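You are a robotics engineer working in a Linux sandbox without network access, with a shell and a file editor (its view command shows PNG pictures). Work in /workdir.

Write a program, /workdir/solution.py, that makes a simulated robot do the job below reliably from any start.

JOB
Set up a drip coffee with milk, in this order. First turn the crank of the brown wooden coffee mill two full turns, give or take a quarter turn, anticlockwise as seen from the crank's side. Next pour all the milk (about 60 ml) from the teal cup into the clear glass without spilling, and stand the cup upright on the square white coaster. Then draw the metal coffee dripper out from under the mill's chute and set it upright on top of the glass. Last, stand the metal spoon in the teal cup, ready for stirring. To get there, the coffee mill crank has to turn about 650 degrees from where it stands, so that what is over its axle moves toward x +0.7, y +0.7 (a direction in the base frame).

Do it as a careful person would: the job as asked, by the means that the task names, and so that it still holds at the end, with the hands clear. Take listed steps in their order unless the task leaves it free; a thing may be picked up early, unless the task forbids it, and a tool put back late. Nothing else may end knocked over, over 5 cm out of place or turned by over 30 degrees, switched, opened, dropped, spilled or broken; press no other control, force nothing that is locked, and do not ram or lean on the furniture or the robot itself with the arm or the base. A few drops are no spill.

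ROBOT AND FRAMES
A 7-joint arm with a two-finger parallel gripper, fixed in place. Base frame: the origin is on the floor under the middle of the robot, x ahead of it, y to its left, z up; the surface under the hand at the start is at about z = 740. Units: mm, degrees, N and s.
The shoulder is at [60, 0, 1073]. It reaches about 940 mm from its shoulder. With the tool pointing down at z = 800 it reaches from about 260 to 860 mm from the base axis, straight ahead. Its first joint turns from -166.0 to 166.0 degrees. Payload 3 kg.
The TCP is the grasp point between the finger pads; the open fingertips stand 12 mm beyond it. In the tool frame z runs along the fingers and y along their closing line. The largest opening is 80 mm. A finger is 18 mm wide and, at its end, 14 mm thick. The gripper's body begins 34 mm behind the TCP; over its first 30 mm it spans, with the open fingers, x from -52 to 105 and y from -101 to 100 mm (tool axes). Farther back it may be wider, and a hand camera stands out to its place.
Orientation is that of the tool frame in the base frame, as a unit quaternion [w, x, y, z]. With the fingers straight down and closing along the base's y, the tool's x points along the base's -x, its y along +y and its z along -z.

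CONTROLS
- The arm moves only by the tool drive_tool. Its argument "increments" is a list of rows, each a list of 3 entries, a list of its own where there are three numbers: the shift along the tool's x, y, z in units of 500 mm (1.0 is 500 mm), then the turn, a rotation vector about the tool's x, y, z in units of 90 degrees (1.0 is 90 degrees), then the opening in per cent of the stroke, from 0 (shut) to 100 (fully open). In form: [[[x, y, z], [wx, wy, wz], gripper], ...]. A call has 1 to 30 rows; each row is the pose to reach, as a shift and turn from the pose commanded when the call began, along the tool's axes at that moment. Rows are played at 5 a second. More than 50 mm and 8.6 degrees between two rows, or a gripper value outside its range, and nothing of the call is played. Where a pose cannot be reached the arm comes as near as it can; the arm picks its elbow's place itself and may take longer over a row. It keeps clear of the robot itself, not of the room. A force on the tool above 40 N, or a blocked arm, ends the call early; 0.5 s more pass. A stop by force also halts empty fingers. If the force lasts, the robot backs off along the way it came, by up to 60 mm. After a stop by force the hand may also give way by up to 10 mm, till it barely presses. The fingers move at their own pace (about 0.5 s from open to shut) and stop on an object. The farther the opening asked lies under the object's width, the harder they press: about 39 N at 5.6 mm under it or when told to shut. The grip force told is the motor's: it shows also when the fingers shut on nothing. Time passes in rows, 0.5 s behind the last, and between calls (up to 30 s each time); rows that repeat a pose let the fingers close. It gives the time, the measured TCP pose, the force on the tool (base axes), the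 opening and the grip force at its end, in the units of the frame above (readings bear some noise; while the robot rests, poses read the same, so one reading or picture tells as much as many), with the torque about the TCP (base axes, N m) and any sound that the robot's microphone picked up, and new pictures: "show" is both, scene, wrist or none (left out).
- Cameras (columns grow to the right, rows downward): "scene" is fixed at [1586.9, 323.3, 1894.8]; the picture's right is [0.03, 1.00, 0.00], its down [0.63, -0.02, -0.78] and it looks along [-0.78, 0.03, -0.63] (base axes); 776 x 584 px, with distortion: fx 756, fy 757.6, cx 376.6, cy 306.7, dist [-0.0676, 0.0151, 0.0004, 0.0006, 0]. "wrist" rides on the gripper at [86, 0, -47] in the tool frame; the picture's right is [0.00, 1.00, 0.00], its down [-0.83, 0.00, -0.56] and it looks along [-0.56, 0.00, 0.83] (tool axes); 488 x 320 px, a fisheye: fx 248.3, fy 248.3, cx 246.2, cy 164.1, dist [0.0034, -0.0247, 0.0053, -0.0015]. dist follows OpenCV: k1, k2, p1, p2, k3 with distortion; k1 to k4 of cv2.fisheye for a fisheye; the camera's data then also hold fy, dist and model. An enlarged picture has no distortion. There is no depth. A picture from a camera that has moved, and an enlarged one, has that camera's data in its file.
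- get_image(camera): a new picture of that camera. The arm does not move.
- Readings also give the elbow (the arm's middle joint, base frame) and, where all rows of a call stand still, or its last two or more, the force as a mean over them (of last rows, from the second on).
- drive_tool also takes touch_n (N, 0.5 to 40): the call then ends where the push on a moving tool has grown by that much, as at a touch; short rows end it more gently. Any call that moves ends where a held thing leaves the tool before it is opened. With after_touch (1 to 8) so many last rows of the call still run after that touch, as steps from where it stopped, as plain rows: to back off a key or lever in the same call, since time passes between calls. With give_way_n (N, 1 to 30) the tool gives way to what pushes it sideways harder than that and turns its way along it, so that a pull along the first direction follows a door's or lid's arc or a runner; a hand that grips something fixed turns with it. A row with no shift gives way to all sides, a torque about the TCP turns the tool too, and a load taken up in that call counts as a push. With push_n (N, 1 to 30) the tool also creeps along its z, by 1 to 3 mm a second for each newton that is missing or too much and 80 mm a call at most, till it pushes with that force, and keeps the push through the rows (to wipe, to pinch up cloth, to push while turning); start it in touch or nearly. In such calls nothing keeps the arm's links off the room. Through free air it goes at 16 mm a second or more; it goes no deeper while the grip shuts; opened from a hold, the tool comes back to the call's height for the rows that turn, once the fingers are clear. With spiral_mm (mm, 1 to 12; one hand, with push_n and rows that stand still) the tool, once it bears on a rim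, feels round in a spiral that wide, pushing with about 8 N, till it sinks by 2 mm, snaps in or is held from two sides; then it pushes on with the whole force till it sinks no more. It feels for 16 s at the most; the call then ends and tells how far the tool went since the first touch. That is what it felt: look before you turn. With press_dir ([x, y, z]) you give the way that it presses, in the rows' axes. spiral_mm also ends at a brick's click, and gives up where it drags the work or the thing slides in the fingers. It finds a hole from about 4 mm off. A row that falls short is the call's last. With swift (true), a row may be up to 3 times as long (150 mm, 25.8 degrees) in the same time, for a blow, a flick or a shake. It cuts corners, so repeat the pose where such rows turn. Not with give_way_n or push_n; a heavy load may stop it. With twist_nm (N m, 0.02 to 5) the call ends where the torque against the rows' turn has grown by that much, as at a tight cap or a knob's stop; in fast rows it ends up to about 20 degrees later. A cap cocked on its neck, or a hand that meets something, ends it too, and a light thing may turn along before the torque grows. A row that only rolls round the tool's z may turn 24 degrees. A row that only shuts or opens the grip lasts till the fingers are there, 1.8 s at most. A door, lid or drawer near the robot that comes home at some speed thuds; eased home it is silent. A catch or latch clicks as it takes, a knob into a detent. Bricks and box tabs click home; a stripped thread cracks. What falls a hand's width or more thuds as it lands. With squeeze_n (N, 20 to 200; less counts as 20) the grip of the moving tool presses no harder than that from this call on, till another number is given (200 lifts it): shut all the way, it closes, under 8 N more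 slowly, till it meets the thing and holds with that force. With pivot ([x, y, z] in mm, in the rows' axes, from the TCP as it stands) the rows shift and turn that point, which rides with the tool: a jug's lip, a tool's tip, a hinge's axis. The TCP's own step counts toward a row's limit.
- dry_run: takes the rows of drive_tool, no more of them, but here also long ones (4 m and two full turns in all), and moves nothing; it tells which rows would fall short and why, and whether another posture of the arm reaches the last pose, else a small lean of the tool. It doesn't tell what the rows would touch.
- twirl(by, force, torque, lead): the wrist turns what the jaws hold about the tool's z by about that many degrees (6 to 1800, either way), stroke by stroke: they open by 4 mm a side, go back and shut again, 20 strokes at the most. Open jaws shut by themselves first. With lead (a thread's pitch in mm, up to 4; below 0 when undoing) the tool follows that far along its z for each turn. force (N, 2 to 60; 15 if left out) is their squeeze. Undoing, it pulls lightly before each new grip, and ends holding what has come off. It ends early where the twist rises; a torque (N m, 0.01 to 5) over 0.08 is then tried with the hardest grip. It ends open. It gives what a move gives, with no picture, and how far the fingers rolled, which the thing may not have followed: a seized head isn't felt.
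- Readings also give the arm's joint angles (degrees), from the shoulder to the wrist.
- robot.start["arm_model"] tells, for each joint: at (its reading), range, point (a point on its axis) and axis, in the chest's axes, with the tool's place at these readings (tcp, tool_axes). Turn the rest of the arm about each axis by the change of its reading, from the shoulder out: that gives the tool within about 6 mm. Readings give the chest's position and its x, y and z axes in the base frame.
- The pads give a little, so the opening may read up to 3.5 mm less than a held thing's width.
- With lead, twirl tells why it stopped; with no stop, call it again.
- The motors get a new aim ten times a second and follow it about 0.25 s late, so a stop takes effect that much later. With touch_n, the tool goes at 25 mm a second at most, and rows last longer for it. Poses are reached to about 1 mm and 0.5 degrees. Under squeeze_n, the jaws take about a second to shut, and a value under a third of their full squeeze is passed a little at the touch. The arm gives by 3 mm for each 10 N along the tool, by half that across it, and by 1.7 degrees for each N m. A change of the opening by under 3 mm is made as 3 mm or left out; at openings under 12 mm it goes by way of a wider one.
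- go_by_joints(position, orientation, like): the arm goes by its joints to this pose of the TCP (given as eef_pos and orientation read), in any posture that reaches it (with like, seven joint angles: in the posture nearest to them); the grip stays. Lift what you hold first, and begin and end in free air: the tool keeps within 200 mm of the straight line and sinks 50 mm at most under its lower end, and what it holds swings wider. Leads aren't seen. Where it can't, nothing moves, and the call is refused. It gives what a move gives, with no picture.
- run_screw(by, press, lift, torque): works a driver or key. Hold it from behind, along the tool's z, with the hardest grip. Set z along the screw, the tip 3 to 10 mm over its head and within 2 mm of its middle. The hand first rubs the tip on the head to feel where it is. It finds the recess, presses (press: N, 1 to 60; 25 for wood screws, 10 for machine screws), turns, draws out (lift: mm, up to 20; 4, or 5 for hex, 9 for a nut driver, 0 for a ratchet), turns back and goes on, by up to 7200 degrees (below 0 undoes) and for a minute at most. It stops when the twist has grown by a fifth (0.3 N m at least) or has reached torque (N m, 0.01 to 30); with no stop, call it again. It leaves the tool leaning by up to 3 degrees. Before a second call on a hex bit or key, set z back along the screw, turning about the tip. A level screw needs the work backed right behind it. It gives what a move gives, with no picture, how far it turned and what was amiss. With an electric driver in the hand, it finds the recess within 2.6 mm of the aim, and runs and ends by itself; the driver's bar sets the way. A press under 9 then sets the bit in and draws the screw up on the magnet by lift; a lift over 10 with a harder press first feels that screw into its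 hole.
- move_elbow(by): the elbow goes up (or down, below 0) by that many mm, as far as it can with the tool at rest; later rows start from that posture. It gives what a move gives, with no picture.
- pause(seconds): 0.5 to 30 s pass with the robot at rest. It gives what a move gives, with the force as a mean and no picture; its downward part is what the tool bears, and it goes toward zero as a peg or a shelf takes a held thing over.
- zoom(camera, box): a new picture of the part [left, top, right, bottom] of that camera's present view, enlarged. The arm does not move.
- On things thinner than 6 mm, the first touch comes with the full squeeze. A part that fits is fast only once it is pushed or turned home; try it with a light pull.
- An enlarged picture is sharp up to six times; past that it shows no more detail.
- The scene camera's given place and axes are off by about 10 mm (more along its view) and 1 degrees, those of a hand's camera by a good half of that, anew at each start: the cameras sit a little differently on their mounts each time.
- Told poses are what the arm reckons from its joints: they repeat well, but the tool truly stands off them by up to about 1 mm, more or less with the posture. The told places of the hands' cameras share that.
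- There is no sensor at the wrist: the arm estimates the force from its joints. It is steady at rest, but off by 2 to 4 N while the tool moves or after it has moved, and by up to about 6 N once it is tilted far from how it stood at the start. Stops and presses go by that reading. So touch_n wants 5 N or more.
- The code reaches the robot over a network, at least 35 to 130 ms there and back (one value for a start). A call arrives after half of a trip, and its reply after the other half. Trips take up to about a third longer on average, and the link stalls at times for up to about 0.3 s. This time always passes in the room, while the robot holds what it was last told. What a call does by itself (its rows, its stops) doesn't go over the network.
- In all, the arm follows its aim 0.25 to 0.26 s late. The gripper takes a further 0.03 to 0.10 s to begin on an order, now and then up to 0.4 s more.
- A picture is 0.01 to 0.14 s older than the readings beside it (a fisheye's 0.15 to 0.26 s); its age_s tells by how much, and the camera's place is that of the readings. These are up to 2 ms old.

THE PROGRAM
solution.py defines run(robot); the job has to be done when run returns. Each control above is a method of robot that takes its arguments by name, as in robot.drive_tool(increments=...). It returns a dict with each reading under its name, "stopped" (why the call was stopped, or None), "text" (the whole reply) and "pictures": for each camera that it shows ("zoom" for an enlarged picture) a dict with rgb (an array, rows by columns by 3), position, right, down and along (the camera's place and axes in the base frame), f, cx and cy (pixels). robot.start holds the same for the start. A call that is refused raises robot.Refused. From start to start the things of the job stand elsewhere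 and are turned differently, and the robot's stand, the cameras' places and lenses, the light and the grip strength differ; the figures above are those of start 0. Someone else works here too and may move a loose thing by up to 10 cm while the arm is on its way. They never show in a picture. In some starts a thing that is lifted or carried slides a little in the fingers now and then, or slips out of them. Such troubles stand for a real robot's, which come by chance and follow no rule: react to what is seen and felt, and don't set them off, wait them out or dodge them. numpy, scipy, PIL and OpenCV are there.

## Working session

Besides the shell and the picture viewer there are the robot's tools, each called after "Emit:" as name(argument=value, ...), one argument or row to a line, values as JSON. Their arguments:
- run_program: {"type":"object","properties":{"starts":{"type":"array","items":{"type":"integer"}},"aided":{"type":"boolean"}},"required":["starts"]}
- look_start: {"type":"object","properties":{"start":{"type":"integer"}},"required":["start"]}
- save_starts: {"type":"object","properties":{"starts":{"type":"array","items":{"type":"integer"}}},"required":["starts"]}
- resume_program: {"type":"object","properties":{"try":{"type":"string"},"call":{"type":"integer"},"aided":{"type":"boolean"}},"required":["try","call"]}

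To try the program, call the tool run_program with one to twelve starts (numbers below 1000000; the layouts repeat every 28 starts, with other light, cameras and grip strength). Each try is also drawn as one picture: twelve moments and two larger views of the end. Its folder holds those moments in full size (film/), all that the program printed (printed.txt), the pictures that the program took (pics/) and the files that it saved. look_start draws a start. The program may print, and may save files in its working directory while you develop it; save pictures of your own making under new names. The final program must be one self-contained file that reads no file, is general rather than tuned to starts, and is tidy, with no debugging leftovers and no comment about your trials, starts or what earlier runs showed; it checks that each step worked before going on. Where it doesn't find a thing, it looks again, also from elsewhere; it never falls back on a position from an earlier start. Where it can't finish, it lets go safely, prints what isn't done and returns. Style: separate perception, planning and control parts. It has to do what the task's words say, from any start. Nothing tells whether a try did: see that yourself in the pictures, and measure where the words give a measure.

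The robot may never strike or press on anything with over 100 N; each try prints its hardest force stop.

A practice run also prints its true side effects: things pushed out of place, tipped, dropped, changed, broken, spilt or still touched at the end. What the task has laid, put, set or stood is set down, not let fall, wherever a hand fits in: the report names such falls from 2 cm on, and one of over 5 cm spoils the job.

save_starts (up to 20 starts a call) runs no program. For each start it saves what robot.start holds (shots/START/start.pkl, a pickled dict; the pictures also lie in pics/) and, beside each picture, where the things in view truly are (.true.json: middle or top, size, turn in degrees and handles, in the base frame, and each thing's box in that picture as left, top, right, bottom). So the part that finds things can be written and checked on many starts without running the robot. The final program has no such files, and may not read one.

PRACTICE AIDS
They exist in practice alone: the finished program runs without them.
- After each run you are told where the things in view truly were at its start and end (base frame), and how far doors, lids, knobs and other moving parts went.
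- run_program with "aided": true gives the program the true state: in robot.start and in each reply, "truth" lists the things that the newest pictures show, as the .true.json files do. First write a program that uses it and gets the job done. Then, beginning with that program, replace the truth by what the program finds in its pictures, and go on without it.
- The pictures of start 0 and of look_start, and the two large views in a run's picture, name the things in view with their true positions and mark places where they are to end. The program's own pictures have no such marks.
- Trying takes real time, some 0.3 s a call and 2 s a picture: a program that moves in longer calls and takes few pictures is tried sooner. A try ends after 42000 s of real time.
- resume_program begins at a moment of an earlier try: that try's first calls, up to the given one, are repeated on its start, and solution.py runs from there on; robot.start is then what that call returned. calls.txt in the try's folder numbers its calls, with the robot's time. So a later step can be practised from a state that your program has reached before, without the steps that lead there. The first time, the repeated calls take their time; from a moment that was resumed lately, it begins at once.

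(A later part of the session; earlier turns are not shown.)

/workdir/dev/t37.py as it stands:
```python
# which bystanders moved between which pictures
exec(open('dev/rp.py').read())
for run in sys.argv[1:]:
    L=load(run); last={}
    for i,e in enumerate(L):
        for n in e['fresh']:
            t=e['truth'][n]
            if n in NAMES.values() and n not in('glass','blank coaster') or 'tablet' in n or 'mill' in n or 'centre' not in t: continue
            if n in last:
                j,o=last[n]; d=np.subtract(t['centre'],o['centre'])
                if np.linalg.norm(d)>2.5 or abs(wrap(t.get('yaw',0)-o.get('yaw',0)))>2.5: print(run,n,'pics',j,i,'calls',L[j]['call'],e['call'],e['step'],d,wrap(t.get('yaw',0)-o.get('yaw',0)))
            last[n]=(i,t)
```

Emit:
run_program(
  starts=[60,78,52,47,12,15,16,18],
  aided=true,
)

```text
start 60: the program ran to its end; ended at 593 s after 346 calls; force stops 0; side effects: none; picture: runs/024_start60/film.png
truly, at the start (base frame, mm): coffee mill crank middle [418.0, -205.0, 897.0], turned to 70.0 degrees (shut 0.0, open 360.0); tooth mug middle [94.0, -542.0, 790.0], turned 143.0 degrees; glass middle [322.0, -535.0, 788.0], turned -138.0 degrees; blank coaster middle [209.0, -383.0, 742.0], turned -11.0 degrees; coffee dripper middle [318.0, -233.0, 782.0], turned -135.0 degrees; spoon middle [35.0, -375.0, 745.0], turned -135.0 degrees; coffee mill hopper middle [329.0, -244.0, 930.0], turned to 0.0 degrees (shut 0.0, open 5.0); coffee mill middle [331.0, -246.0, 822.0], turned -135.0 degrees; sunday lid middle [347.0, -371.0, 764.0], turned to -0.0 degrees (shut 0.0, open 95.0); sugar pot lid middle [461.0, -274.0, 807.0], turned to -0.0 degrees (shut 0.0, open 100.0); saturday lid middle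 [371.0, -395.0, 764.0], turned to -0.0 degrees (shut 0.0, open 95.0); lime press lever middle [451.0, -691.0, 1127.0], turned to -0.0 degrees (shut 0.0, open 63.0); vitamin tablet middle [345.0, -373.0, 746.0], turned 135.0 degrees; friday lid middle [395.0, -419.0, 764.0], turned to -0.0 degrees (shut 0.0, open 95.0); vitamin tablet middle [369.0, -397.0, 746.0], turned 135.0 degrees; lime press ram middle [438.0, -679.0, 974.0], slid to -0.0 (shut 0.0, open 49.0)
truly, at the end (base frame, mm): coffee mill crank middle [412.0, -195.0, 917.0], turned to 756.0 degrees (shut 0.0, open 360.0); tooth mug middle [210.0, -380.0, 794.0], turned -11.0 degrees; glass middle [322.0, -535.0, 788.0], turned -138.0 degrees; blank coaster middle [209.0, -383.0, 742.0], turned -11.0 degrees; coffee dripper middle [321.0, -534.0, 865.0], turned -160.0 degrees; spoon middle [218.0, -365.0, 816.0], turned -116.0 degrees; lime press lever middle [451.0, -691.0, 1127.0], turned to -0.0 degrees (shut 0.0, open 63.0); lime press ram middle [438.0, -679.0, 974.0], slid to -0.0 (shut 0.0, open 49.0); lime press middle [431.0, -672.0, 883.0], turned 45.0 degrees; coffee mill hopper middle [332.0, -243.0, 930.0], turned to 0.0 degrees (shut 0.0, open 5.0)
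truly, parts that move: coffee mill crank turns from 0 (shut) to 360 (open) degrees: 70 at the start, 70 to 756 on the way, 756 at the end; coffee mill hopper turns from 0 (shut) to 5 (open) degrees: 0 at the start, 0 to 0 on the way, 0 at the end; sunday lid turns from 0 (shut) to 95 (open) degrees: -0 at the start, -0 to -0 on the way, -0 at the end; sugar pot lid turns from 0 (shut) to 100 (open) degrees: -0 at the start, -0 to -0 on the way, -0 at the end; saturday lid turns from 0 (shut) to 95 (open) degrees: -0 at the start, -0 to -0 on the way, -0 at the end; lime press lever turns from 0 (shut) to 63 (open) degrees: -0 at the start, -0 to -0 on the way, -0 at the end; friday lid turns from 0 (shut) to 95 (open) degrees: -0 at the start, -0 to -0 on the way, -0 at the end; lime press ram slides from 0 (shut) to 49 (open) mm: -0 at the start, -0 to -0 on the way, -0 at the end
NOTE posture 72 [-10. -17.   4. 172. -94.  45.  41.]
NOTE posture 73 [-10. -17.   4. 172. -94.  45.  41.]
NOTE posture 104 [-13. -18.   6. 172. -94.  44.  41.]
NOTE posture 105 [-13. -18.   6. 172. -94.  44.  41.]
NOTE find dripper 2 True score 0.48 shift 5.4 err [-3.2  4.7  0. ] 0 pic 42 call 209
The drip coffee is set up

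start 78: the program ran to its end; ended at 639 s after 377 calls; force stops 0; side effects: none; picture: runs/024_start78/film.png
truly, at the start (base frame, mm): coffee mill crank middle [311.0, 524.0, 897.0], turned to 70.0 degrees (shut 0.0, open 360.0); tooth mug middle [617.0, 210.0, 790.0], turned -109.0 degrees; glass middle [507.0, 255.0, 788.0], turned -158.0 degrees; blank coaster middle [678.0, 363.0, 742.0], turned 25.0 degrees; coffee dripper middle [339.0, 424.0, 782.0], turned -45.0 degrees; spoon middle [481.0, 142.0, 745.0], turned -45.0 degrees; coffee mill hopper middle [350.0, 435.0, 930.0], turned to 0.0 degrees (shut 0.0, open 5.0); coffee mill middle [352.0, 437.0, 822.0], turned -45.0 degrees; sunday lid middle [477.0, 454.0, 764.0], turned to -0.0 degrees (shut 0.0, open 95.0); sugar pot lid middle [380.0, 567.0, 807.0], turned to -0.0 degrees (shut 0.0, open 100.0); saturday lid middle [501.0, 478.0, 764.0], turned to -0.0 degrees (shut 0.0, open 95.0); friday lid middle [525.0, 502.0, 764.0], turned to -0.0 degrees (shut 0.0, open 95.0); sugar pot middle [382.0, 566.0, 771.0], turned -135.0 degrees
truly, at the end (base frame, mm): coffee mill crank middle [299.0, 516.0, 919.0], turned to 750.7 degrees (shut 0.0, open 360.0); tooth mug middle [675.0, 365.0, 794.0], turned -44.0 degrees; glass middle [507.0, 255.0, 788.0], turned -158.0 degrees; blank coaster middle [678.0, 363.0, 742.0], turned 25.0 degrees; coffee dripper middle [508.0, 255.0, 865.0], turned -101.0 degrees; spoon middle [663.0, 377.0, 816.0], turned -46.0 degrees; coffee mill hopper middle [349.0, 438.0, 930.0], turned to 0.0 degrees (shut 0.0, open 5.0); lime press lever middle [797.0, 557.0, 1127.0], turned to -0.0 degrees (shut 0.0, open 63.0); lime press ram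 middle [785.0, 545.0, 974.0], slid to -0.0 (shut 0.0, open 49.0)
truly, parts that move: coffee mill crank turns from 0 (shut) to 360 (open) degrees: 70 at the start, 70 to 750.7 on the way, 750.7 at the end; coffee mill hopper turns from 0 (shut) to 5 (open) degrees: 0 at the start, 0 to 0 on the way, 0 at the end; sunday lid turns from 0 (shut) to 95 (open) degrees: -0 at the start, -0 to -0 on the way, -0 at the end; sugar pot lid turns from 0 (shut) to 100 (open) degrees: -0 at the start, -0 to -0 on the way, -0 at the end; saturday lid turns from 0 (shut) to 95 (open) degrees: -0 at the start, -0 to -0 on the way, -0 at the end; friday lid turns from 0 (shut) to 95 (open) degrees: -0 at the start, -0 to -0 on the way, -0 at the end; knitting machine crank turns from 0 (shut) to 360 (open) degrees: 0 at the start, 0 to 0 on the way, 0 at the end; knitting machine needle ring turns from 0 (shut) to 360 (open) degrees: 0 at the start, 0 to 0 on the way, 0 at the end
The drip coffee is set up

start 52: the program ran to its end; ended at 743 s after 436 calls; force stops 0; side effects: none; picture: runs/024_start52/film.png
truly, at the start (base frame, mm): coffee mill crank middle [346.0, 560.0, 897.0], turned to 70.0 degrees (shut 0.0, open 360.0); tooth mug middle [430.0, 323.0, 790.0], turned 115.0 degrees; glass middle [743.0, 383.0, 788.0], turned -25.0 degrees; blank coaster middle [700.0, 228.0, 742.0], turned -114.0 degrees; coffee dripper middle [375.0, 460.0, 782.0], turned -45.0 degrees; spoon middle [516.0, 177.0, 745.0], turned -45.0 degrees; coffee mill hopper middle [385.0, 470.0, 930.0], turned to 0.0 degrees (shut 0.0, open 5.0); coffee mill middle [387.0, 472.0, 822.0], turned -45.0 degrees; noodle pot middle [827.0, 64.0, 880.0], turned 45.0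 degrees
truly, at the end (base frame, mm): coffee mill crank middle [334.0, 550.0, 918.0], turned to 752.2 degrees (shut 0.0, open 360.0); tooth mug middle [699.0, 232.0, 794.0], turned 38.0 degrees; glass middle [743.0, 383.0, 788.0], turned -25.0 degrees; blank coaster middle [700.0, 228.0, 742.0], turned -114.0 degrees; coffee dripper middle [744.0, 383.0, 865.0], turned -79.0 degrees; spoon middle [697.0, 250.0, 816.0], turned -84.0 degrees; lime press lever middle [833.0, 593.0, 1127.0], turned to -0.0 degrees (shut 0.0, open 63.0); lime press ram middle [820.0, 580.0, 974.0], slid to -0.0 (shut 0.0, open 49.0); lime press middle [813.0, 573.0, 883.0], turned 135.0 degrees; coffee mill hopper middle [385.0, 473.0, 930.0], turned to 0.0 degrees (shut 0.0, open 5.0)
truly, parts that move: coffee mill crank turns from 0 (shut) to 360 (open) degrees: 70 at the start, 69.7 to 752.2 on the way, 752.2 at the end; coffee mill hopper turns from 0 (shut) to 5 (open) degrees: 0 at the start, 0 to 0 on the way, 0 at the end; knitting machine needle four slides from 0 (shut) to 24 (open) mm: -0 at the start, -0 to -0 on the way, -0 at the end; sugar pot lid turns from 0 (shut) to 100 (open) degrees: -0 at the start, -0 to -0 on the way, -0 at the end; sunday lid turns from 0 (shut) to 95 (open) degrees: -0 at the start, -0 to -0 on the way, -0 at the end; knitting machine needle five slides from 0 (shut) to 24 (open) mm: -0 at the start, -0 to -0 on the way, -0 at the end; knitting machine needle six slides from 0 (shut) to 24 (open) mm: -0 at the start, -0 to -0 on the way, -0 at the end; knitting machine needle seven slides from 0 (shut) to 24 (open) mm: -0 at the start, -0 to -0 on the way, -0 at the end
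NOTE find glass 2 False score 0.27 shift 0.0 err [-0.5 -1.7  0. ] 0 pic 44 call 217
NOTE find glass 3 False score 0.22 shift 0.0 err [-0.5 -1.7  0. ] 0 pic 47 call 226
NOTE find glass 3 False score 0.20 shift 0.0 err [-0.5 -1.7  0. ] 0 pic 50 call 235
While trying to set the dripper on the glass: the glass is not to be seen
NOTE find glass 2 False score 0.29 shift 0.0 err [0.2 0.5 0. ] 0 pic 63 call 288
NOTE find glass 3 False score 0.22 shift 0.0 err [0.2 0.5 0. ] 0 pic 66 call 297
NOTE find glass 3 False score 0.18 shift 0.0 err [0.2 0.5 0. ] 0 pic 69 call 306
While trying to set the dripper on the glass: the glass is not to be seen
NOTE truly moved spoon [516. 177. 745.] [584. 154. 745.] call 378 tcp [460. 232. 785.]
While trying to stand the spoon in the cup: the spoon has been moved
The drip coffee is set up

start 47: the program ran to its end; ended at 565 s after 344 calls; force stops 0; side effects: none; picture: runs/024_start47/film.png
truly, at the start (base frame, mm): coffee mill crank middle [205.0, 489.0, 897.0], turned to 70.0 degrees (shut 0.0, open 360.0); tooth mug middle [333.0, 247.0, 790.0], turned 130.0 degrees; glass middle [534.0, 342.0, 788.0], turned 20.0 degrees; blank coaster middle [589.0, 165.0, 742.0], turned -55.0 degrees; coffee dripper middle [233.0, 389.0, 782.0], turned -45.0 degrees; spoon middle [375.0, 106.0, 745.0], turned -45.0 degrees; noodle pot middle [686.0, -7.0, 880.0], turned 45.0 degrees; camping stove knob middle [630.0, -148.0, 776.0], turned to 0.0 degrees (shut 0.0, open 160.0); camping stove middle [718.0, -39.0, 790.0], turned -45.0 degrees
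truly, at the end (base frame, mm): coffee mill crank middle [195.0, 481.0, 918.0], turned to 754.0 degrees (shut 0.0, open 360.0); tooth mug middle [592.0, 168.0, 794.0], turned 135.0 degrees; glass middle [534.0, 342.0, 788.0], turned 20.0 degrees; blank coaster middle [589.0, 165.0, 742.0], turned -55.0 degrees; coffee dripper middle [536.0, 341.0, 865.0], turned -141.0 degrees; spoon middle [599.0, 184.0, 816.0], turned -112.0 degrees; lime press lever middle [691.0, 522.0, 1127.0], turned to -0.0 degrees (shut 0.0, open 63.0); lime press ram middle [679.0, 509.0, 974.0], slid to -0.0 (shut 0.0, open 49.0); coffee mill hopper middle [244.0, 402.0, 930.0], turned to 0.0 degrees (shut 0.0, open 5.0); lime press middle [672.0, 502.0, 883.0], turned 135.0 degrees
truly, parts that move: coffee mill crank turns from 0 (shut) to 360 (open) degrees: 70 at the start, 69.3 to 754 on the way, 754 at the end; camping stove knob turns from 0 (shut) to 160 (open) degrees: 0 at the start, 0 to 0 on the way, 0 at the end; coffee mill hopper turns from 0 (shut) to 5 (open) degrees: 0 at the start, 0 to 0 on the way, 0 at the end; knitting machine needle eight slides from 0 (shut) to 24 (open) mm: -0 at the start, -0 to -0 on the way, -0 at the end; knitting machine needle four slides from 0 (shut) to 24 (open) mm: -0 at the start, -0 to -0 on the way, -0 at the end; sugar pot lid turns from 0 (shut) to 100 (open) degrees: -0 at the start, -0 to -0 on the way, -0 at the end; knitting machine needle nine slides from 0 (shut) to 24 (open) mm: -0 at the start, -0 to -0 on the way, -0 at the end; knitting machine needle ten slides from 0 (shut) to 24 (open) mm: -0 at the start, -0 to -0 on the way, -0 at the end
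The drip coffee is set up

start 12: the program ran to its end; ended at 614 s after 371 calls; force stops 0; side effects: none; picture: runs/024_start12/film.png
truly, at the start (base frame, mm): coffee mill crank middle [240.0, 524.0, 897.0], turned to 70.0 degrees (shut 0.0, open 360.0); tooth mug middle [481.0, 188.0, 790.0], turned -117.0 degrees; glass middle [410.0, 313.0, 788.0], turned 153.0 degrees; blank coaster middle [653.0, 241.0, 742.0], turned 33.0 degrees; coffee dripper middle [269.0, 424.0, 782.0], turned -45.0 degrees; spoon middle [410.0, 142.0, 745.0], turned -45.0 degrees; coffee mill hopper middle [279.0, 435.0, 930.0], turned to 0.0 degrees (shut 0.0, open 5.0); knitting machine crank middle [-13.0, 582.0, 918.0], turned to 0.0 degrees (shut 0.0, open 360.0); knitting machine needle four middle [96.0, 624.0, 915.0], slid to -0.0 (shut 0.0, open 24.0); knitting machine needle five middle [113.0, 628.0, 915.0], slid to -0.0 (shut 0.0, open 24.0); knitting machine needle two middle [62.0, 631.0, 915.0], slid to -0.0 (shut 0.0, open 24.0); knitting machine needle six middle [129.0, 636.0, 915.0], slid to -0.0 (shut 0.0, open 24.0); knitting machine needle one middle [48.0, 642.0, 915.0], slid to -0.0 (shut 0.0, open 24.0); knitting machine needle twenty-two middle [37.0, 656.0, 915.0], slid to -0.0 (shut 0.0, open 24.0); knitting machine needle twenty-one middle [31.0, 673.0, 915.0], slid to -0.0 (shut 0.0, open 24.0); knitting machine needle nine middle [153.0, 682.0, 915.0], slid to -0.0 (shut 0.0, open 24.0)
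truly, at the end (base frame, mm): coffee mill crank middle [229.0, 516.0, 918.0], turned to 753.5 degrees (shut 0.0, open 360.0); tooth mug middle [649.0, 242.0, 794.0], turned -70.0 degrees; glass middle [410.0, 313.0, 788.0], turned 153.0 degrees; blank coaster middle [653.0, 241.0, 742.0], turned 33.0 degrees; coffee dripper middle [410.0, 313.0, 865.0], turned -97.0 degrees; spoon middle [635.0, 250.0, 816.0], turned -27.0 degrees; coffee mill hopper middle [278.0, 438.0, 930.0], turned to 0.0 degrees (shut 0.0, open 5.0); lime press lever middle [727.0, 557.0, 1127.0], turned to -0.0 degrees (shut 0.0, open 63.0); coffee mill middle [280.0, 439.0, 822.0], turned -46.0 degrees; lime press ram middle [714.0, 545.0, 974.0], slid to -0.0 (shut 0.0, open 49.0)
truly, parts that move: coffee mill crank turns from 0 (shut) to 360 (open) degrees: 70 at the start, 70 to 753.5 on the way, 753.5 at the end; coffee mill hopper turns from 0 (shut) to 5 (open) degrees: 0 at the start, 0 to 0 on the way, 0 at the end; knitting machine crank turns from 0 (shut) to 360 (open) degrees: 0 at the start, 0 to 0 on the way, 0 at the end; knitting machine needle four slides from 0 (shut) to 24 (open) mm: -0 at the start, -0 to -0 on the way, -0 at the end; knitting machine needle five slides from 0 (shut) to 24 (open) mm: -0 at the start, -0 to -0 on the way, -0 at the end; knitting machine needle two slides from 0 (shut) to 24 (open) mm: -0 at the start, -0 to -0 on the way, -0 at the end; knitting machine needle six slides from 0 (shut) to 24 (open) mm: -0 at the start, -0 to -0 on the way, -0 at the end; knitting machine needle one slides from 0 (shut) to 24 (open) mm: -0 at the start, -0 to -0 on the way, -0 at the end
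NOTE truly moved spoon [410. 142. 745.] [469.  70. 745.] call 312 tcp [398. 155. 784.]
NOTE find spoon 1 False score 0.36 shift 0.0 err [-58.7  72.    0. ] -4.0 pic 68 call 312
While trying to stand the spoon in the cup: the spoon is not where it was
The drip coffee is set up

start 15: the program ran to its end; ended at 664 s after 379 calls; force stops 0; side effects: none; picture: runs/024_start15/film.png
truly, at the start (base frame, mm): coffee mill crank middle [311.0, 595.0, 897.0], turned to 70.0 degrees (shut 0.0, open 360.0); tooth mug middle [553.0, 466.0, 790.0], turned 156.0 degrees; glass middle [455.0, 345.0, 788.0], turned 153.0 degrees; blank coaster middle [682.0, 414.0, 742.0], turned 105.0 degrees; coffee dripper middle [339.0, 495.0, 782.0], turned -45.0 degrees; spoon middle [481.0, 212.0, 745.0], turned -45.0 degrees; knitting machine crank middle [58.0, 652.0, 918.0], turned to 0.0 degrees (shut 0.0, open 360.0); coffee mill hopper middle [350.0, 506.0, 930.0], turned to 0.0 degrees (shut 0.0, open 5.0); knitting machine needle three middle [149.0, 696.0, 915.0], slid to -0.0 (shut 0.0, open 24.0); knitting machine needle two middle [133.0, 702.0, 915.0], slid to -0.0 (shut 0.0, open 24.0); knitting machine needle four middle [167.0, 695.0, 915.0], slid to -0.0 (shut 0.0, open 24.0); knitting machine needle one middle [119.0, 713.0, 915.0], slid to -0.0 (shut 0.0, open 24.0); knitting machine needle five middle [184.0, 699.0, 915.0], slid to -0.0 (shut 0.0, open 24.0); knitting machine needle twenty-two middle [108.0, 727.0, 915.0], slid to -0.0 (shut 0.0, open 24.0); knitting machine needle six middle [200.0, 707.0, 915.0], slid to -0.0 (shut 0.0, open 24.0); knitting machine needle twenty-one middle [102.0, 743.0, 915.0], slid to -0.0 (shut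 0.0, open 24.0)
truly, at the end (base frame, mm): coffee mill crank middle [300.0, 587.0, 918.0], turned to 753.7 degrees (shut 0.0, open 360.0); tooth mug middle [688.0, 413.0, 794.0], turned 141.0 degrees; glass middle [455.0, 345.0, 788.0], turned 153.0 degrees; blank coaster middle [682.0, 414.0, 742.0], turned 105.0 degrees; coffee dripper middle [457.0, 344.0, 865.0], turned -40.0 degrees; spoon middle [705.0, 409.0, 816.0], turned 165.0 degrees; coffee mill hopper middle [349.0, 508.0, 930.0], turned to 0.0 degrees (shut 0.0, open 5.0); coffee mill middle [351.0, 510.0, 822.0], turned -46.0 degrees; lime press lever middle [797.0, 628.0, 1127.0], turned to -0.0 degrees (shut 0.0, open 63.0)
truly, parts that move: coffee mill crank turns from 0 (shut) to 360 (open) degrees: 70 at the start, 69 to 753.7 on the way, 753.7 at the end; knitting machine crank turns from 0 (shut) to 360 (open) degrees: 0 at the start, 0 to 0 on the way, 0 at the end; coffee mill hopper turns from 0 (shut) to 5 (open) degrees: 0 at the start, 0 to 0 on the way, 0 at the end; knitting machine needle three slides from 0 (shut) to 24 (open) mm: -0 at the start, -0 to -0 on the way, -0 at the end; knitting machine needle two slides from 0 (shut) to 24 (open) mm: -0 at the start, -0 to -0 on the way, -0 at the end; knitting machine needle four slides from 0 (shut) to 24 (open) mm: -0 at the start, -0 to -0 on the way, -0 at the end; knitting machine needle one slides from 0 (shut) to 24 (open) mm: -0 at the start, -0 to -0 on the way, -0 at the end; knitting machine needle five slides from 0 (shut) to 24 (open) mm: -0 at the start, -0 to -0 on the way, -0 at the end
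The drip coffee is set up

start 16: the program ran to its end; ended at 864 s after 458 calls; force stops 0; side effects: none; picture: runs/024_start16/film.png
truly, at the start (base frame, mm): coffee mill crank middle [382.0, 524.0, 897.0], turned to 70.0 degrees (shut 0.0, open 360.0); tooth mug middle [753.0, 226.0, 790.0], turned -116.0 degrees; glass middle [553.0, 291.0, 788.0], turned 158.0 degrees; blank coaster middle [722.0, 390.0, 742.0], turned 176.0 degrees; coffee dripper middle [410.0, 424.0, 782.0], turned -45.0 degrees; spoon middle [552.0, 141.0, 745.0], turned -45.0 degrees; coffee mill hopper middle [421.0, 435.0, 930.0], turned to 0.0 degrees (shut 0.0, open 5.0); coffee mill middle [422.0, 437.0, 822.0], turned -45.0 degrees; knitting machine needle five middle [255.0, 628.0, 915.0], slid to -0.0 (shut 0.0, open 24.0); knitting machine needle four middle [238.0, 624.0, 915.0], slid to -0.0 (shut 0.0, open 24.0); knitting machine needle six middle [270.0, 636.0, 915.0], slid to -0.0 (shut 0.0, open 24.0); sugar pot lid middle [451.0, 567.0, 807.0], turned to -0.0 degrees (shut 0.0, open 100.0); knitting machine needle seven middle [283.0, 649.0, 915.0], slid to -0.0 (shut 0.0, open 24.0); sunday lid middle [548.0, 453.0, 764.0], turned to -0.0 degrees (shut 0.0, open 95.0); knitting machine crank middle [129.0, 582.0, 918.0], turned to 0.0 degrees (shut 0.0, open 360.0); knitting machine needle eight middle [291.0, 664.0, 915.0], slid to -0.0 (shut 0.0, open 24.0)
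truly, at the end (base frame, mm): coffee mill crank middle [370.0, 516.0, 918.0], turned to 753.2 degrees (shut 0.0, open 360.0); tooth mug middle [723.0, 394.0, 794.0], turned -105.0 degrees; glass middle [553.0, 291.0, 788.0], turned 158.0 degrees; blank coaster middle [722.0, 390.0, 742.0], turned 176.0 degrees; coffee dripper middle [553.0, 290.0, 865.0], turned -52.0 degrees; spoon middle [718.0, 410.0, 816.0], turned -75.0 degrees; coffee mill hopper middle [420.0, 437.0, 930.0], turned to 0.0 degrees (shut 0.0, open 5.0); lime press lever middle [868.0, 557.0, 1127.0], turned to -0.0 degrees (shut 0.0, open 63.0); coffee mill middle [422.0, 439.0, 822.0], turned -46.0 degrees; lime press ram middle [856.0, 544.0, 974.0], slid to -0.0 (shut 0.0, open 49.0)
truly, parts that move: coffee mill crank turns from 0 (shut) to 360 (open) degrees: 70 at the start, 69.3 to 753.2 on the way, 753.2 at the end; coffee mill hopper turns from 0 (shut) to 5 (open) degrees: 0 at the start, 0 to 0 on the way, 0 at the end; knitting machine needle five slides from 0 (shut) to 24 (open) mm: -0 at the start, -0 to -0 on the way, -0 at the end; knitting machine needle four slides from 0 (shut) to 24 (open) mm: -0 at the start, -0 to -0 on the way, -0 at the end; knitting machine needle six slides from 0 (shut) to 24 (open) mm: -0 at the start, -0 to -0 on the way, -0 at the end; sugar pot lid turns from 0 (shut) to 100 (open) degrees: -0 at the start, -0 to -0 on the way, -0 at the end; knitting machine needle seven slides from 0 (shut) to 24 (open) mm: -0 at the start, -0 to -0 on the way, -0 at the end; sunday lid turns from 0 (shut) to 95 (open) degrees: -0 at the start, -0 to -0 on the way, -0 at the end
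NOTE refused go_by_joints it found no way there; nothing moved [112. -21.  15. 126.   3.  80. -30.] from [ 34.  39.   1.  43.  -0. 134.  -0.]
NOTE refused go_by_joints it found no way there; nothing moved [129. -15.   0. 120.   0.  70. -30.] from [ 80. -15.   2. 120.   1.  70. -16.]
NOTE refused go_by_joints it found no way there; nothing moved [111. -31.  12. 138.   7.  72. -35.] from [ 80. -15.   2. 120.   1.  70. -16.]
NOTE refused go_by_joints it found no way there; nothing moved [126. -15.   0. 120.   0.  70. -35.] from [ 80. -15.   2. 120.   1.  70. -16.]
NOTE refused go_by_joints it found no way there; nothing moved [114. -23.  18. 128.   7.  81.  -6.] from [ 80. -15.   2. 120.   1.  70. -16.]
NOTE refused go_by_joints it found no way there; nothing moved [135. -15.   0. 120.   0.  70.  -6.] from [ 80. -15.   2. 120.   0.  70. -16.]
NOTE refused go_by_joints it found no way there; nothing moved [114. -11.  17. 114.  -2.  88. -24.] from [ 80. -15.   2. 120.   0.  70. -16.]
NOTE refused go_by_joints it found no way there; nothing moved [131. -15.   0. 120.   0.  70. -24.] from [ 79. -15.   2. 120.   0.  70. -16.]
NOTE refused go_by_joints it found no way there; nothing moved [111. -16.  13. 122.  -1.  77. -52.] from [ 79. -15.   2. 120.   0.  70. -16.]
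NOTE refused go_by_joints it found no way there; nothing moved [124. -15.   0. 120.   0.  70. -52.] from [ 79. -15.   2. 120.   0.  70. -17.]
NOTE refused go_by_joints it found no way there; nothing moved [117. -22.  21. 126.  10.  80.  18.] from [ 79. -15.   2. 120.   0.  70. -17.]
NOTE refused go_by_joints it found no way there; nothing moved [142. -15.   0. 120.   0.  70.  18.] from [108. -15.   3. 120.   1.  70.   0.]
While trying to find the things: there is no place to look from
The drip coffee is set up

start 18: the program ran to its end; ended at 611 s after 379 calls; force stops 0; side effects: none; picture: runs/024_start18/film.png
truly, at the start (base frame, mm): coffee mill crank middle [311.0, 454.0, 897.0], turned to 70.0 degrees (shut 0.0, open 360.0); tooth mug middle [610.0, 310.0, 790.0], turned -158.0 degrees; glass middle [483.0, 244.0, 788.0], turned -4.0 degrees; blank coaster middle [734.0, 173.0, 742.0], turned 53.0 degrees; coffee dripper middle [339.0, 354.0, 782.0], turned -45.0 degrees; spoon middle [481.0, 71.0, 745.0], turned -45.0 degrees; coffee mill hopper middle [350.0, 364.0, 930.0], turned to 0.0 degrees (shut 0.0, open 5.0); knitting machine needle six middle [200.0, 566.0, 915.0], slid to -0.0 (shut 0.0, open 24.0); knitting machine needle seven middle [212.0, 578.0, 915.0], slid to -0.0 (shut 0.0, open 24.0); knitting machine needle five middle [184.0, 557.0, 915.0], slid to -0.0 (shut 0.0, open 24.0); knitting machine needle eight middle [221.0, 594.0, 915.0], slid to -0.0 (shut 0.0, open 24.0); knitting machine needle four middle [167.0, 553.0, 915.0], slid to -0.0 (shut 0.0, open 24.0); knitting machine needle nine middle [224.0, 611.0, 915.0], slid to -0.0 (shut 0.0, open 24.0); knitting machine needle three middle [149.0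, 555.0, 915.0], slid to -0.0 (shut 0.0, open 24.0); knitting machine needle ten middle [223.0, 628.0, 915.0], slid to -0.0 (shut 0.0, open 24.0); knitting machine needle two middle [133.0, 561.0, 915.0], slid to -0.0 (shut 0.0, open 24.0)
truly, at the end (base frame, mm): coffee mill crank middle [299.0, 446.0, 917.0], turned to 755.0 degrees (shut 0.0, open 360.0); tooth mug middle [735.0, 173.0, 794.0], turned 180.0 degrees; glass middle [483.0, 244.0, 788.0], turned -4.0 degrees; blank coaster middle [734.0, 173.0, 742.0], turned 53.0 degrees; coffee dripper middle [482.0, 244.0, 865.0], turned -97.0 degrees; spoon middle [743.0, 188.0, 816.0], turned -118.0 degrees; coffee mill hopper middle [349.0, 367.0, 930.0], turned to 0.0 degrees (shut 0.0, open 5.0); lime press lever middle [797.0, 486.0, 1127.0], turned to -0.0 degrees (shut 0.0, open 63.0); coffee mill middle [350.0, 368.0, 822.0], turned -46.0 degrees; lime press ram middle [785.0, 474.0, 974.0], slid to -0.0 (shut 0.0, open 49.0)
truly, parts that move: coffee mill crank turns from 0 (shut) to 360 (open) degrees: 70 at the start, 70 to 755 on the way, 755 at the end; coffee mill hopper turns from 0 (shut) to 5 (open) degrees: 0 at the start, 0 to 0 on the way, 0 at the end; knitting machine needle six slides from 0 (shut) to 24 (open) mm: -0 at the start, -0 to -0 on the way, -0 at the end; knitting machine needle seven slides from 0 (shut) to 24 (open) mm: -0 at the start, -0 to -0 on the way, -0 at the end; knitting machine needle five slides from 0 (shut) to 24 (open) mm: -0 at the start, -0 to -0 on the way, -0 at the end; knitting machine needle eight slides from 0 (shut) to 24 (open) mm: -0 at the start, -0 to -0 on the way, -0 at the end; knitting machine needle four slides from 0 (shut) to 24 (open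) mm: -0 at the start, -0 to -0 on the way, -0 at the end; knitting machine needle nine slides from 0 (shut) to 24 (open) mm: -0 at the start, -0 to -0 on the way, -0 at the end
The drip coffee is set up
```

```bash
cd /workdir; python dev/t37.py 024_start60 024_start78 024_start52 024_start47 024_start12 024_start15 024_start16 024_start18 2>&1 | tail -30; echo; grep -v refused runs/024_start52/dev.txt | cut -c1-170 | sed -n 1,120p
```

```text
== survey call 0 pic 0 0s
   sketch True 23s ('mill', array([-2.1, -1.5,  0. ]), 45.0) ('cup', array([-0.8,  0.8,  0. ]), 0) ('glass', array([-0.8, -0.7,  0. ]), 0)
   sketch True 166s ('mill', array([-2.6,  0.7,  0. ]), 45.0) ('cup', array([-0.5,  1. ,  0. ]), 0) ('glass', array([-0.3,  0.3,  0. ]), 0)
   crank 11 70 true 70.0 score 0.54 mill 0.36 [-0.8  1.4  0. ] -0.2 pic 10
   survey True 208s ('mill', array([-0.8,  1.4,  0. ]), -0.2) ('cup', array([-0.5,  1. ,  0. ]), 0) ('glass', array([-0.3,  0.3,  0. ]), 0) ('dripper', array([-1.4,  0.9,
== grind call 33 pic 11 515s
   crank 4 67 true 70.0 score 0.46 mill 0.36 [ 1.2 -0.1  0. ] 0.0 pic 14
   plan take the knob cost 19.8 aim [-45.  58.] call 45
   crank 1 73 true 70.0 score 0.67 mill 0.17 [ 1.2 -0.1  0. ] 0.0 pic 15
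   crank 7 69 true 70.0 score 0.56 mill 0.28 [ 1.2 -0.1  0. ] 0.0 pic 15
== grind call 116 pic 16 999s
   crank 4 31 true 752.2 score 0.40 mill 0.34 [1.5 0.1 0. ] 0.0 pic 19
== empty_cup call 129 pic 20 1055s
   find coaster 2 True score 0.90 shift 1.3 err [1.  1.3 0. ] 0 pic 21 call 135
   find cup 2 True score 0.74 shift 1.5 err [0.2 2.3 0. ] 0 pic 23 call 141
   find glass 2 True score 0.44 shift 0.8 err [0.5 0.3 0. ] 0 pic 25 call 147
   plan take the cup cost 11.2 aim [-42. 148.] call 147
   find cup 1 True score 0.80 shift 3.0 err [ 0.7 -0.7  0. ] 0 pic 26 call 152
   find cup 1 True score 0.82 shift 0.4 err [ 1. -1.  0.] 0 pic 27 call 156
   in hand cup [-0.4  0.5  0.4] tilt 0 w 67.6 pic 28
   plan bring the cup to the glass cost 7.1 aim [-42. 148.] call 162
   in hand cup [ 0.4 -0.  -0.1] tilt 0 w 67.6 pic 29
   in hand cup [ 0.4 -0.  -0.1] tilt 0 w 67.6 pic 30
   find glass 1 True score 0.89 shift 2.4 err [-0.8 -1.7  0. ] 0 pic 30 call 167
   in hand cup [0.7 0.  0.1] tilt 40 w 67.6 pic 31
   in hand cup [0.7 0.  0.1] tilt 40 w 67.6 pic 32
   find glass 1 True score 0.78 shift 0.2 err [-0.5 -1.7  0. ] 0 pic 32 call 172
   plan bring the cup to the coaster cost 2.7 aim [-55.  40.] call 177
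   in hand cup [-0.2  0.2 -0.3] tilt 0 w 67.2 pic 33
   in hand cup [-0.2  0.2 -0.2] tilt 0 w 67.2 pic 34
   find coaster 1 True score 0.83 shift 3.0 err [-1.8  0.1  0. ] 0 pic 34 call 182
   in hand cup [-0.5  0.   0.1] tilt 0 w 67.2 pic 35
   in hand cup [-0.5  0.   0.1] tilt 0 w 67.2 pic 36
   find coaster 1 True score 0.80 shift 1.0 err [-0.8 -0.1  0. ] 0 pic 36 call 187
  STOP 190 stopped in row 11: the force on the tool changed by as much as was ask [696. 233. 829.] [-0.  2. -0.]
== empty_cup call 192 pic 37 2513s
   find coaster 2 True score 0.89 shift 2.5 err [0.8 1.9 0. ] 0 pic 38 call 199
   find cup 2 True score 0.84 shift 1.8 err [0.9 1.8 0. ] 0 pic 40 call 205
   shows_milk False 0s
== cap_glass call 205 pic 41 3025s
   find dripper 2 True score 0.63 shift 2.8 err [-1.1  1.7  0. ] 0 pic 42 call 211
NOTE find glass 2 False score 0.27 shift 0.0 err [-0.5 -1.7  0. ] 0 pic 44 call 217
NOTE find glass 3 False score 0.22 shift 0.0 err [-0.5 -1.7  0. ] 0 pic 47 call 226
NOTE find glass 3 False score 0.20 shift 0.0 err [-0.5 -1.7  0. ] 0 pic 50 call 235
PRINT While trying to set the dripper on the glass: the glass is not to be seen
== recover call 235 pic 51 4191s
== cap_glass call 237 pic 51 4233s
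   find dripper 2 True score 0.66 shift 0.7 err [-0.4  1.5  0. ] 0 pic 52 call 243
   find glass 2 True score 0.33 shift 2.4 err [0.2 0.5 0. ] 0 pic 54 call 249
   shows_milk True 0s
   find spoon 2 True score 0.69 shift 1.0 err [-0.3  1.9  0. ] -0.0 pic 56 call 255
   plan take the dripper cost 13.1 aim [14.  5.] call 255
   find dripper 1 True score 0.58 shift 3.1 err [-1.  -1.6  0. ] 0 pic 57 call 260
   find dripper 1 True score 0.64 shift 0.2 err [-0.8 -1.8  0. ] 0 pic 58 call 264
   in hand dripper [3.9 1.6 0.1] tilt 1 w 62.2 pic 59
  STOP 273 stopped in row 11: the force on the tool changed by as much as was ask [466. 306. 795.] [-0.  1.  1.]
== cap_glass call 275 pic 60 5287s
   find dripper 2 True score 0.83 shift 4.3 err [-0.1  1.7  0. ] 0 pic 61 call 282
NOTE find glass 2 False score 0.29 shift 0.0 err [0.2 0.5 0. ] 0 pic 63 call 288
NOTE find glass 3 False score 0.22 shift 0.0 err [0.2 0.5 0. ] 0 pic 66 call 297
NOTE find glass 3 False score 0.18 shift 0.0 err [0.2 0.5 0. ] 0 pic 69 call 306
PRINT While trying to set the dripper on the glass: the glass is not to be seen
== recover call 306 pic 70 6183s
== cap_glass call 308 pic 70 6209s
   find dripper 2 True score 0.84 shift 0.6 err [-0.7  1.5  0. ] 0 pic 71 call 314
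   find glass 2 True score 0.36 shift 0.2 err [0.2 0.3 0. ] 0 pic 73 call 320
   shows_milk True 0s
   plan take the dripper cost 3.9 aim [79. 52.] call 320
   find dripper 1 True score 0.86 shift 2.9 err [ 1.  -0.9  0. ] 0 pic 74 call 325
   find dripper 1 True score 0.69 shift 0.7 err [ 1.4 -0.3  0. ] 0 pic 75 call 329
   in hand dripper [0.8 0.2 0. ] tilt 0 w 64.7 pic 76
   plan bring the dripper to the glass cost 2.3 aim [79. 52.] call 335
   in hand dripper [ 0.6 -0.7  0.6] tilt 0 w 64.7 pic 77
   in hand dripper [ 0.6 -0.7  0.6] tilt 0 w 64.7 pic 78
   find glass 1 True score 0.59 shift 1.6 err [ 0.7 -1.2  0. ] 0 pic 78 call 340
   in hand dripper [0.3 0.4 0.1] tilt 0 w 64.7 pic 79
   in hand dripper [0.3 0.4 0.1] tilt 0 w 64.7 pic 80
   find glass 1 True score 0.65 shift 0.5 err [ 0.7 -0.7  0. ] 0 pic 80 call 345
  STOP 348 stopped in row 13: the force on the tool changed by as much as was ask [744. 380. 880.] [0. 1. 0.]
== cap_glass call 350 pic 81 6972s
   find dripper 2 True score 0.73 shift 0.3 err [ 0.3 -0.6  0. ] 0 pic 82 call 357
== stand_spoon call 357 pic 83 7007s
   find cup 2 True score 0.86 shift 0.0 err [0.9 1.8 0. ] 0 pic 84 call 363
   find spoon 2 True score 0.68 shift 0.5 err [0.2 2.  0. ] -0.0 pic 86 call 369
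   plan take the spoon cost 4.3 aim [-85. 129.] call 369
   find spoon 1 True score 0.56 shift 2.8 err [-1.1 -0.2  0. ] -0.2 pic 87 call 374
NOTE truly moved spoon [516. 177. 745.] [584. 154. 745.] call 378 tcp [460. 232. 785.]
   find spoon 1 True score 0.75 shift 78.7 err [-0.5 -1.6  0. ] -0.3 pic 88 call 378
PRINT While trying to stand the spoon in the cup: the spoon has been moved
== recover call 378 pic 89 7084s
== stand_spoon call 381 pic 89 7094s
   find cup 2 True score 0.87 shift 0.7 err [0.3 2.1 0. ] 0 pic 90 call 388
   find spoon 2 True score 0.63 shift 3.5 err [-0.3  1.7  0. ] -0.0 pic 92 call 394
   plan take the spoon cost 4.3 aim [-85. 129.] call 394
   find spoon 1 True score 0.57 shift 2.3 err [-1.1 -0.4  0. ] -0.0 pic 93 call 399
   find spoon 1 True score 0.60 shift 0.8 err [-1.5  0.2  0. ] -0.0 pic 94 call 403
   in hand spoon [ 1.3 -0.4  0.3] tilt 0 w 9.9 pic 95
   plan bring the spoon to the cup cost 3.2 aim [-85. 129.] call 409
   in hand spoon [ 0.6 -1.7  0.6] tilt 0 w 9.9 pic 96
   in hand spoon [ 0.6 -1.7  0.6] tilt 0 w 9.9 pic 97
   find cup 1 True score 0.85 shift 1.3 err [-0.6  1.1  0. ] 0 pic 97 call 414
  STOP 417 stopped in row 11: the force on the tool changed by as much as was ask [697. 244. 884.] [-1.  1.  0.]
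   in hand spoon [ 0.2 -0.3 -1.3] tilt 77 w 9.9 pic 98
   shows_cup True 0s
== stand_spoon call 421 pic 99 7309s
   find cup 2 True score 0.79 shift 4.8 err [1.4 1.5 0. ] 0 pic 100 call 428
   shows_spoon_in_cup True 0s
   find dripper 2 True score 0.73 shift 0.0 err [ 0.3 -0.6  0. ] 0 pic 102 call 434
== recover call 434 pic 103 7366s
PRINT The drip coffee is set up
rss 527 cpu 163
```

```bash
cd /workdir; cat dev/rp.py; cat dev/p2.py; cat dev/ed.py; cat dev/t37.py; python dev/p2.py 024_start52 3 43 44 45 46 47 62 63 64 65
```

```text
exec(open('/workdir/dev/rm.py').read().split("if __name__=='__main__' and sys.argv[0].endswith('rm.py')")[0])
def startno(run): return int(run.split('start')[1])
def kin(run):
    n=startno(run); n=n if os.path.exists(f'/workdir/shots/{n}') else n%28
    return Kinematics(pickle.load(open(f'/workdir/shots/{n}/start.pkl','rb')))
def cloud(run,L=None):
    L=L or load(run); f='/workdir/dev/cache/%s.pkl'%run; n=max(i for i,e in enumerate(L) if e['step']=='survey')+1
    if not os.path.exists(f):
        views=[mkview(e,L[n]['mount']) for e in L[:n]]; at=L[n]['at']
        around=np.concatenate([carry(at[name],ring(70,0)[0]) for name in ('cup','glass')])[None]
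        wood=np.nanmedian(np.concatenate([v.colours(around,3)[0] for v in views]),0)
        pickle.dump((wood,surface_points(views,wood)),open(f,'wb'))
    return n,pickle.load(open(f,'rb'))
def scene_at(run,i,L=None):
    L=L or load(run); n,(wood,pts)=cloud(run,L); at=L[n]['at']
    sc=Scene(mkview(L[0],L[n]['mount'])); sc.mount=L[n]['mount']; sc.wood=wood
    sc.room=Room(np.mean([at[k][:3,3] for k in ('mill','cup','glass')],0),*pts); sc.room.leave_out(at.items(),[mkview(e,L[n]['mount']) for e in L[:n]]); sc.at=dict(L[i]['at']); sc.seen=set(sc.at)
    return sc,Planner(kin(run),sc)
def desc(P,sc):
    L=inverse(sc.at['mill'])@P
    return '(%d,%d,%d|az%d p%d)'%(*L[:3,3],wrap(bearing(np.cross(Z,L[:3,1]))-90),np.degrees(np.arctan2(-L[2,2],L[2,0])))
import sys,glob,pickle,time,os
for f in ['src/a_head.py']+sorted(glob.glob('/workdir/src/b*.py'))+['src/c_plan.py']: exec(compile(open(os.path.join('/workdir',f)).read(),f,'exec'))
np.set_printoptions(suppress=True,linewidth=200,precision=2)
_s=open('/workdir/dev/logger.py').read(); exec(_s[_s.index('NAMES ='):_s.index('LOG, TRUTH')]); exec(_s[_s.index('def true_pose'):_s.index('class Spy')])
def mkview(e,mount=None):
    P=e['tool']@e['in_tool']; pic=dict(rgb=cv2.imdecode(e['png'],1),f=e['focal'][0],fy=e['focal'][1],cx=e['centre'][0],cy=e['centre'][1],position=P[:3,3],right=P[:3,0],down=P[:3,1],along=P[:3,2])
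    if e['lens'] is not None: pic.update(model='fisheye',dist=e['lens'])
    return View(pic,e['tool'],e['opening'],e['mount'] if mount is None else mount)
def load(run):
    d=sorted(glob.glob('/workdir/runs/%s'%run))[-1]; return pickle.load(open(d+'/log2.pkl','rb'))
def save(ims,cols,name='a'):
    ims=[np.uint8(np.clip(np.nan_to_num(i),0,255)) for i in ims]; ims=[np.dstack([i]*3) if i.ndim==2 else i for i in ims]
    H=max(i.shape[0] for i in ims); W=max(i.shape[1] for i in ims); ims=[np.pad(i,((0,H-i.shape[0]),(0,W-i.shape[1]),(0,0))) for i in ims]
    while len(ims)%cols: ims.append(ims[0]*0)
    cv2.imwrite('/workdir/pics/%s.png'%name,np.vstack([np.hstack(ims[i:i+cols]) for i in range(0,len(ims),cols)])[...,::-1])
if __name__=='__main__' and sys.argv[0].endswith('p2.py'):
    L=load(sys.argv[1]); ims=[]
    for i in map(int,sys.argv[3:]):
        im=cv2.imdecode(L[i]['png'],1)
        if im.shape[0]>320: im=cv2.resize(im,(320,320),interpolation=cv2.INTER_AREA)
        cv2.putText(im,'%d %s'%(i,L[i]['step']),(5,15),0,0.5,(255,0,255),1); ims.append(im)
    save(ims,int(sys.argv[2])); print(len(L))
def edit(p,*pairs):
    p='/workdir/'+p; s=open(p).read()
    for a,b in pairs:
        assert s.count(a)==1,(s.count(a),a)
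        s=s.replace(a,b)
    open(p,'w').write(s)
def between(p,a,b):
    s=open('/workdir/'+p).read(); i=s.index(a); return s[i:s.index(b,i)] if b else s[i:]
# which bystanders moved between which pictures
exec(open('dev/rp.py').read())
for run in sys.argv[1:]:
    L=load(run); last={}
    for i,e in enumerate(L):
        for n in e['fresh']:
            t=e['truth'][n]
            if n in NAMES.values() and n not in('glass','blank coaster') or 'tablet' in n or 'mill' in n or 'centre' not in t: continue
            if n in last:
                j,o=last[n]; d=np.subtract(t['centre'],o['centre'])
                if np.linalg.norm(d)>2.5 or abs(wrap(t.get('yaw',0)-o.get('yaw',0)))>2.5: print(run,n,'pics',j,i,'calls',L[j]['call'],e['call'],e['step'],d,wrap(t.get('yaw',0)-o.get('yaw',0)))
            last[n]=(i,t)
103
```

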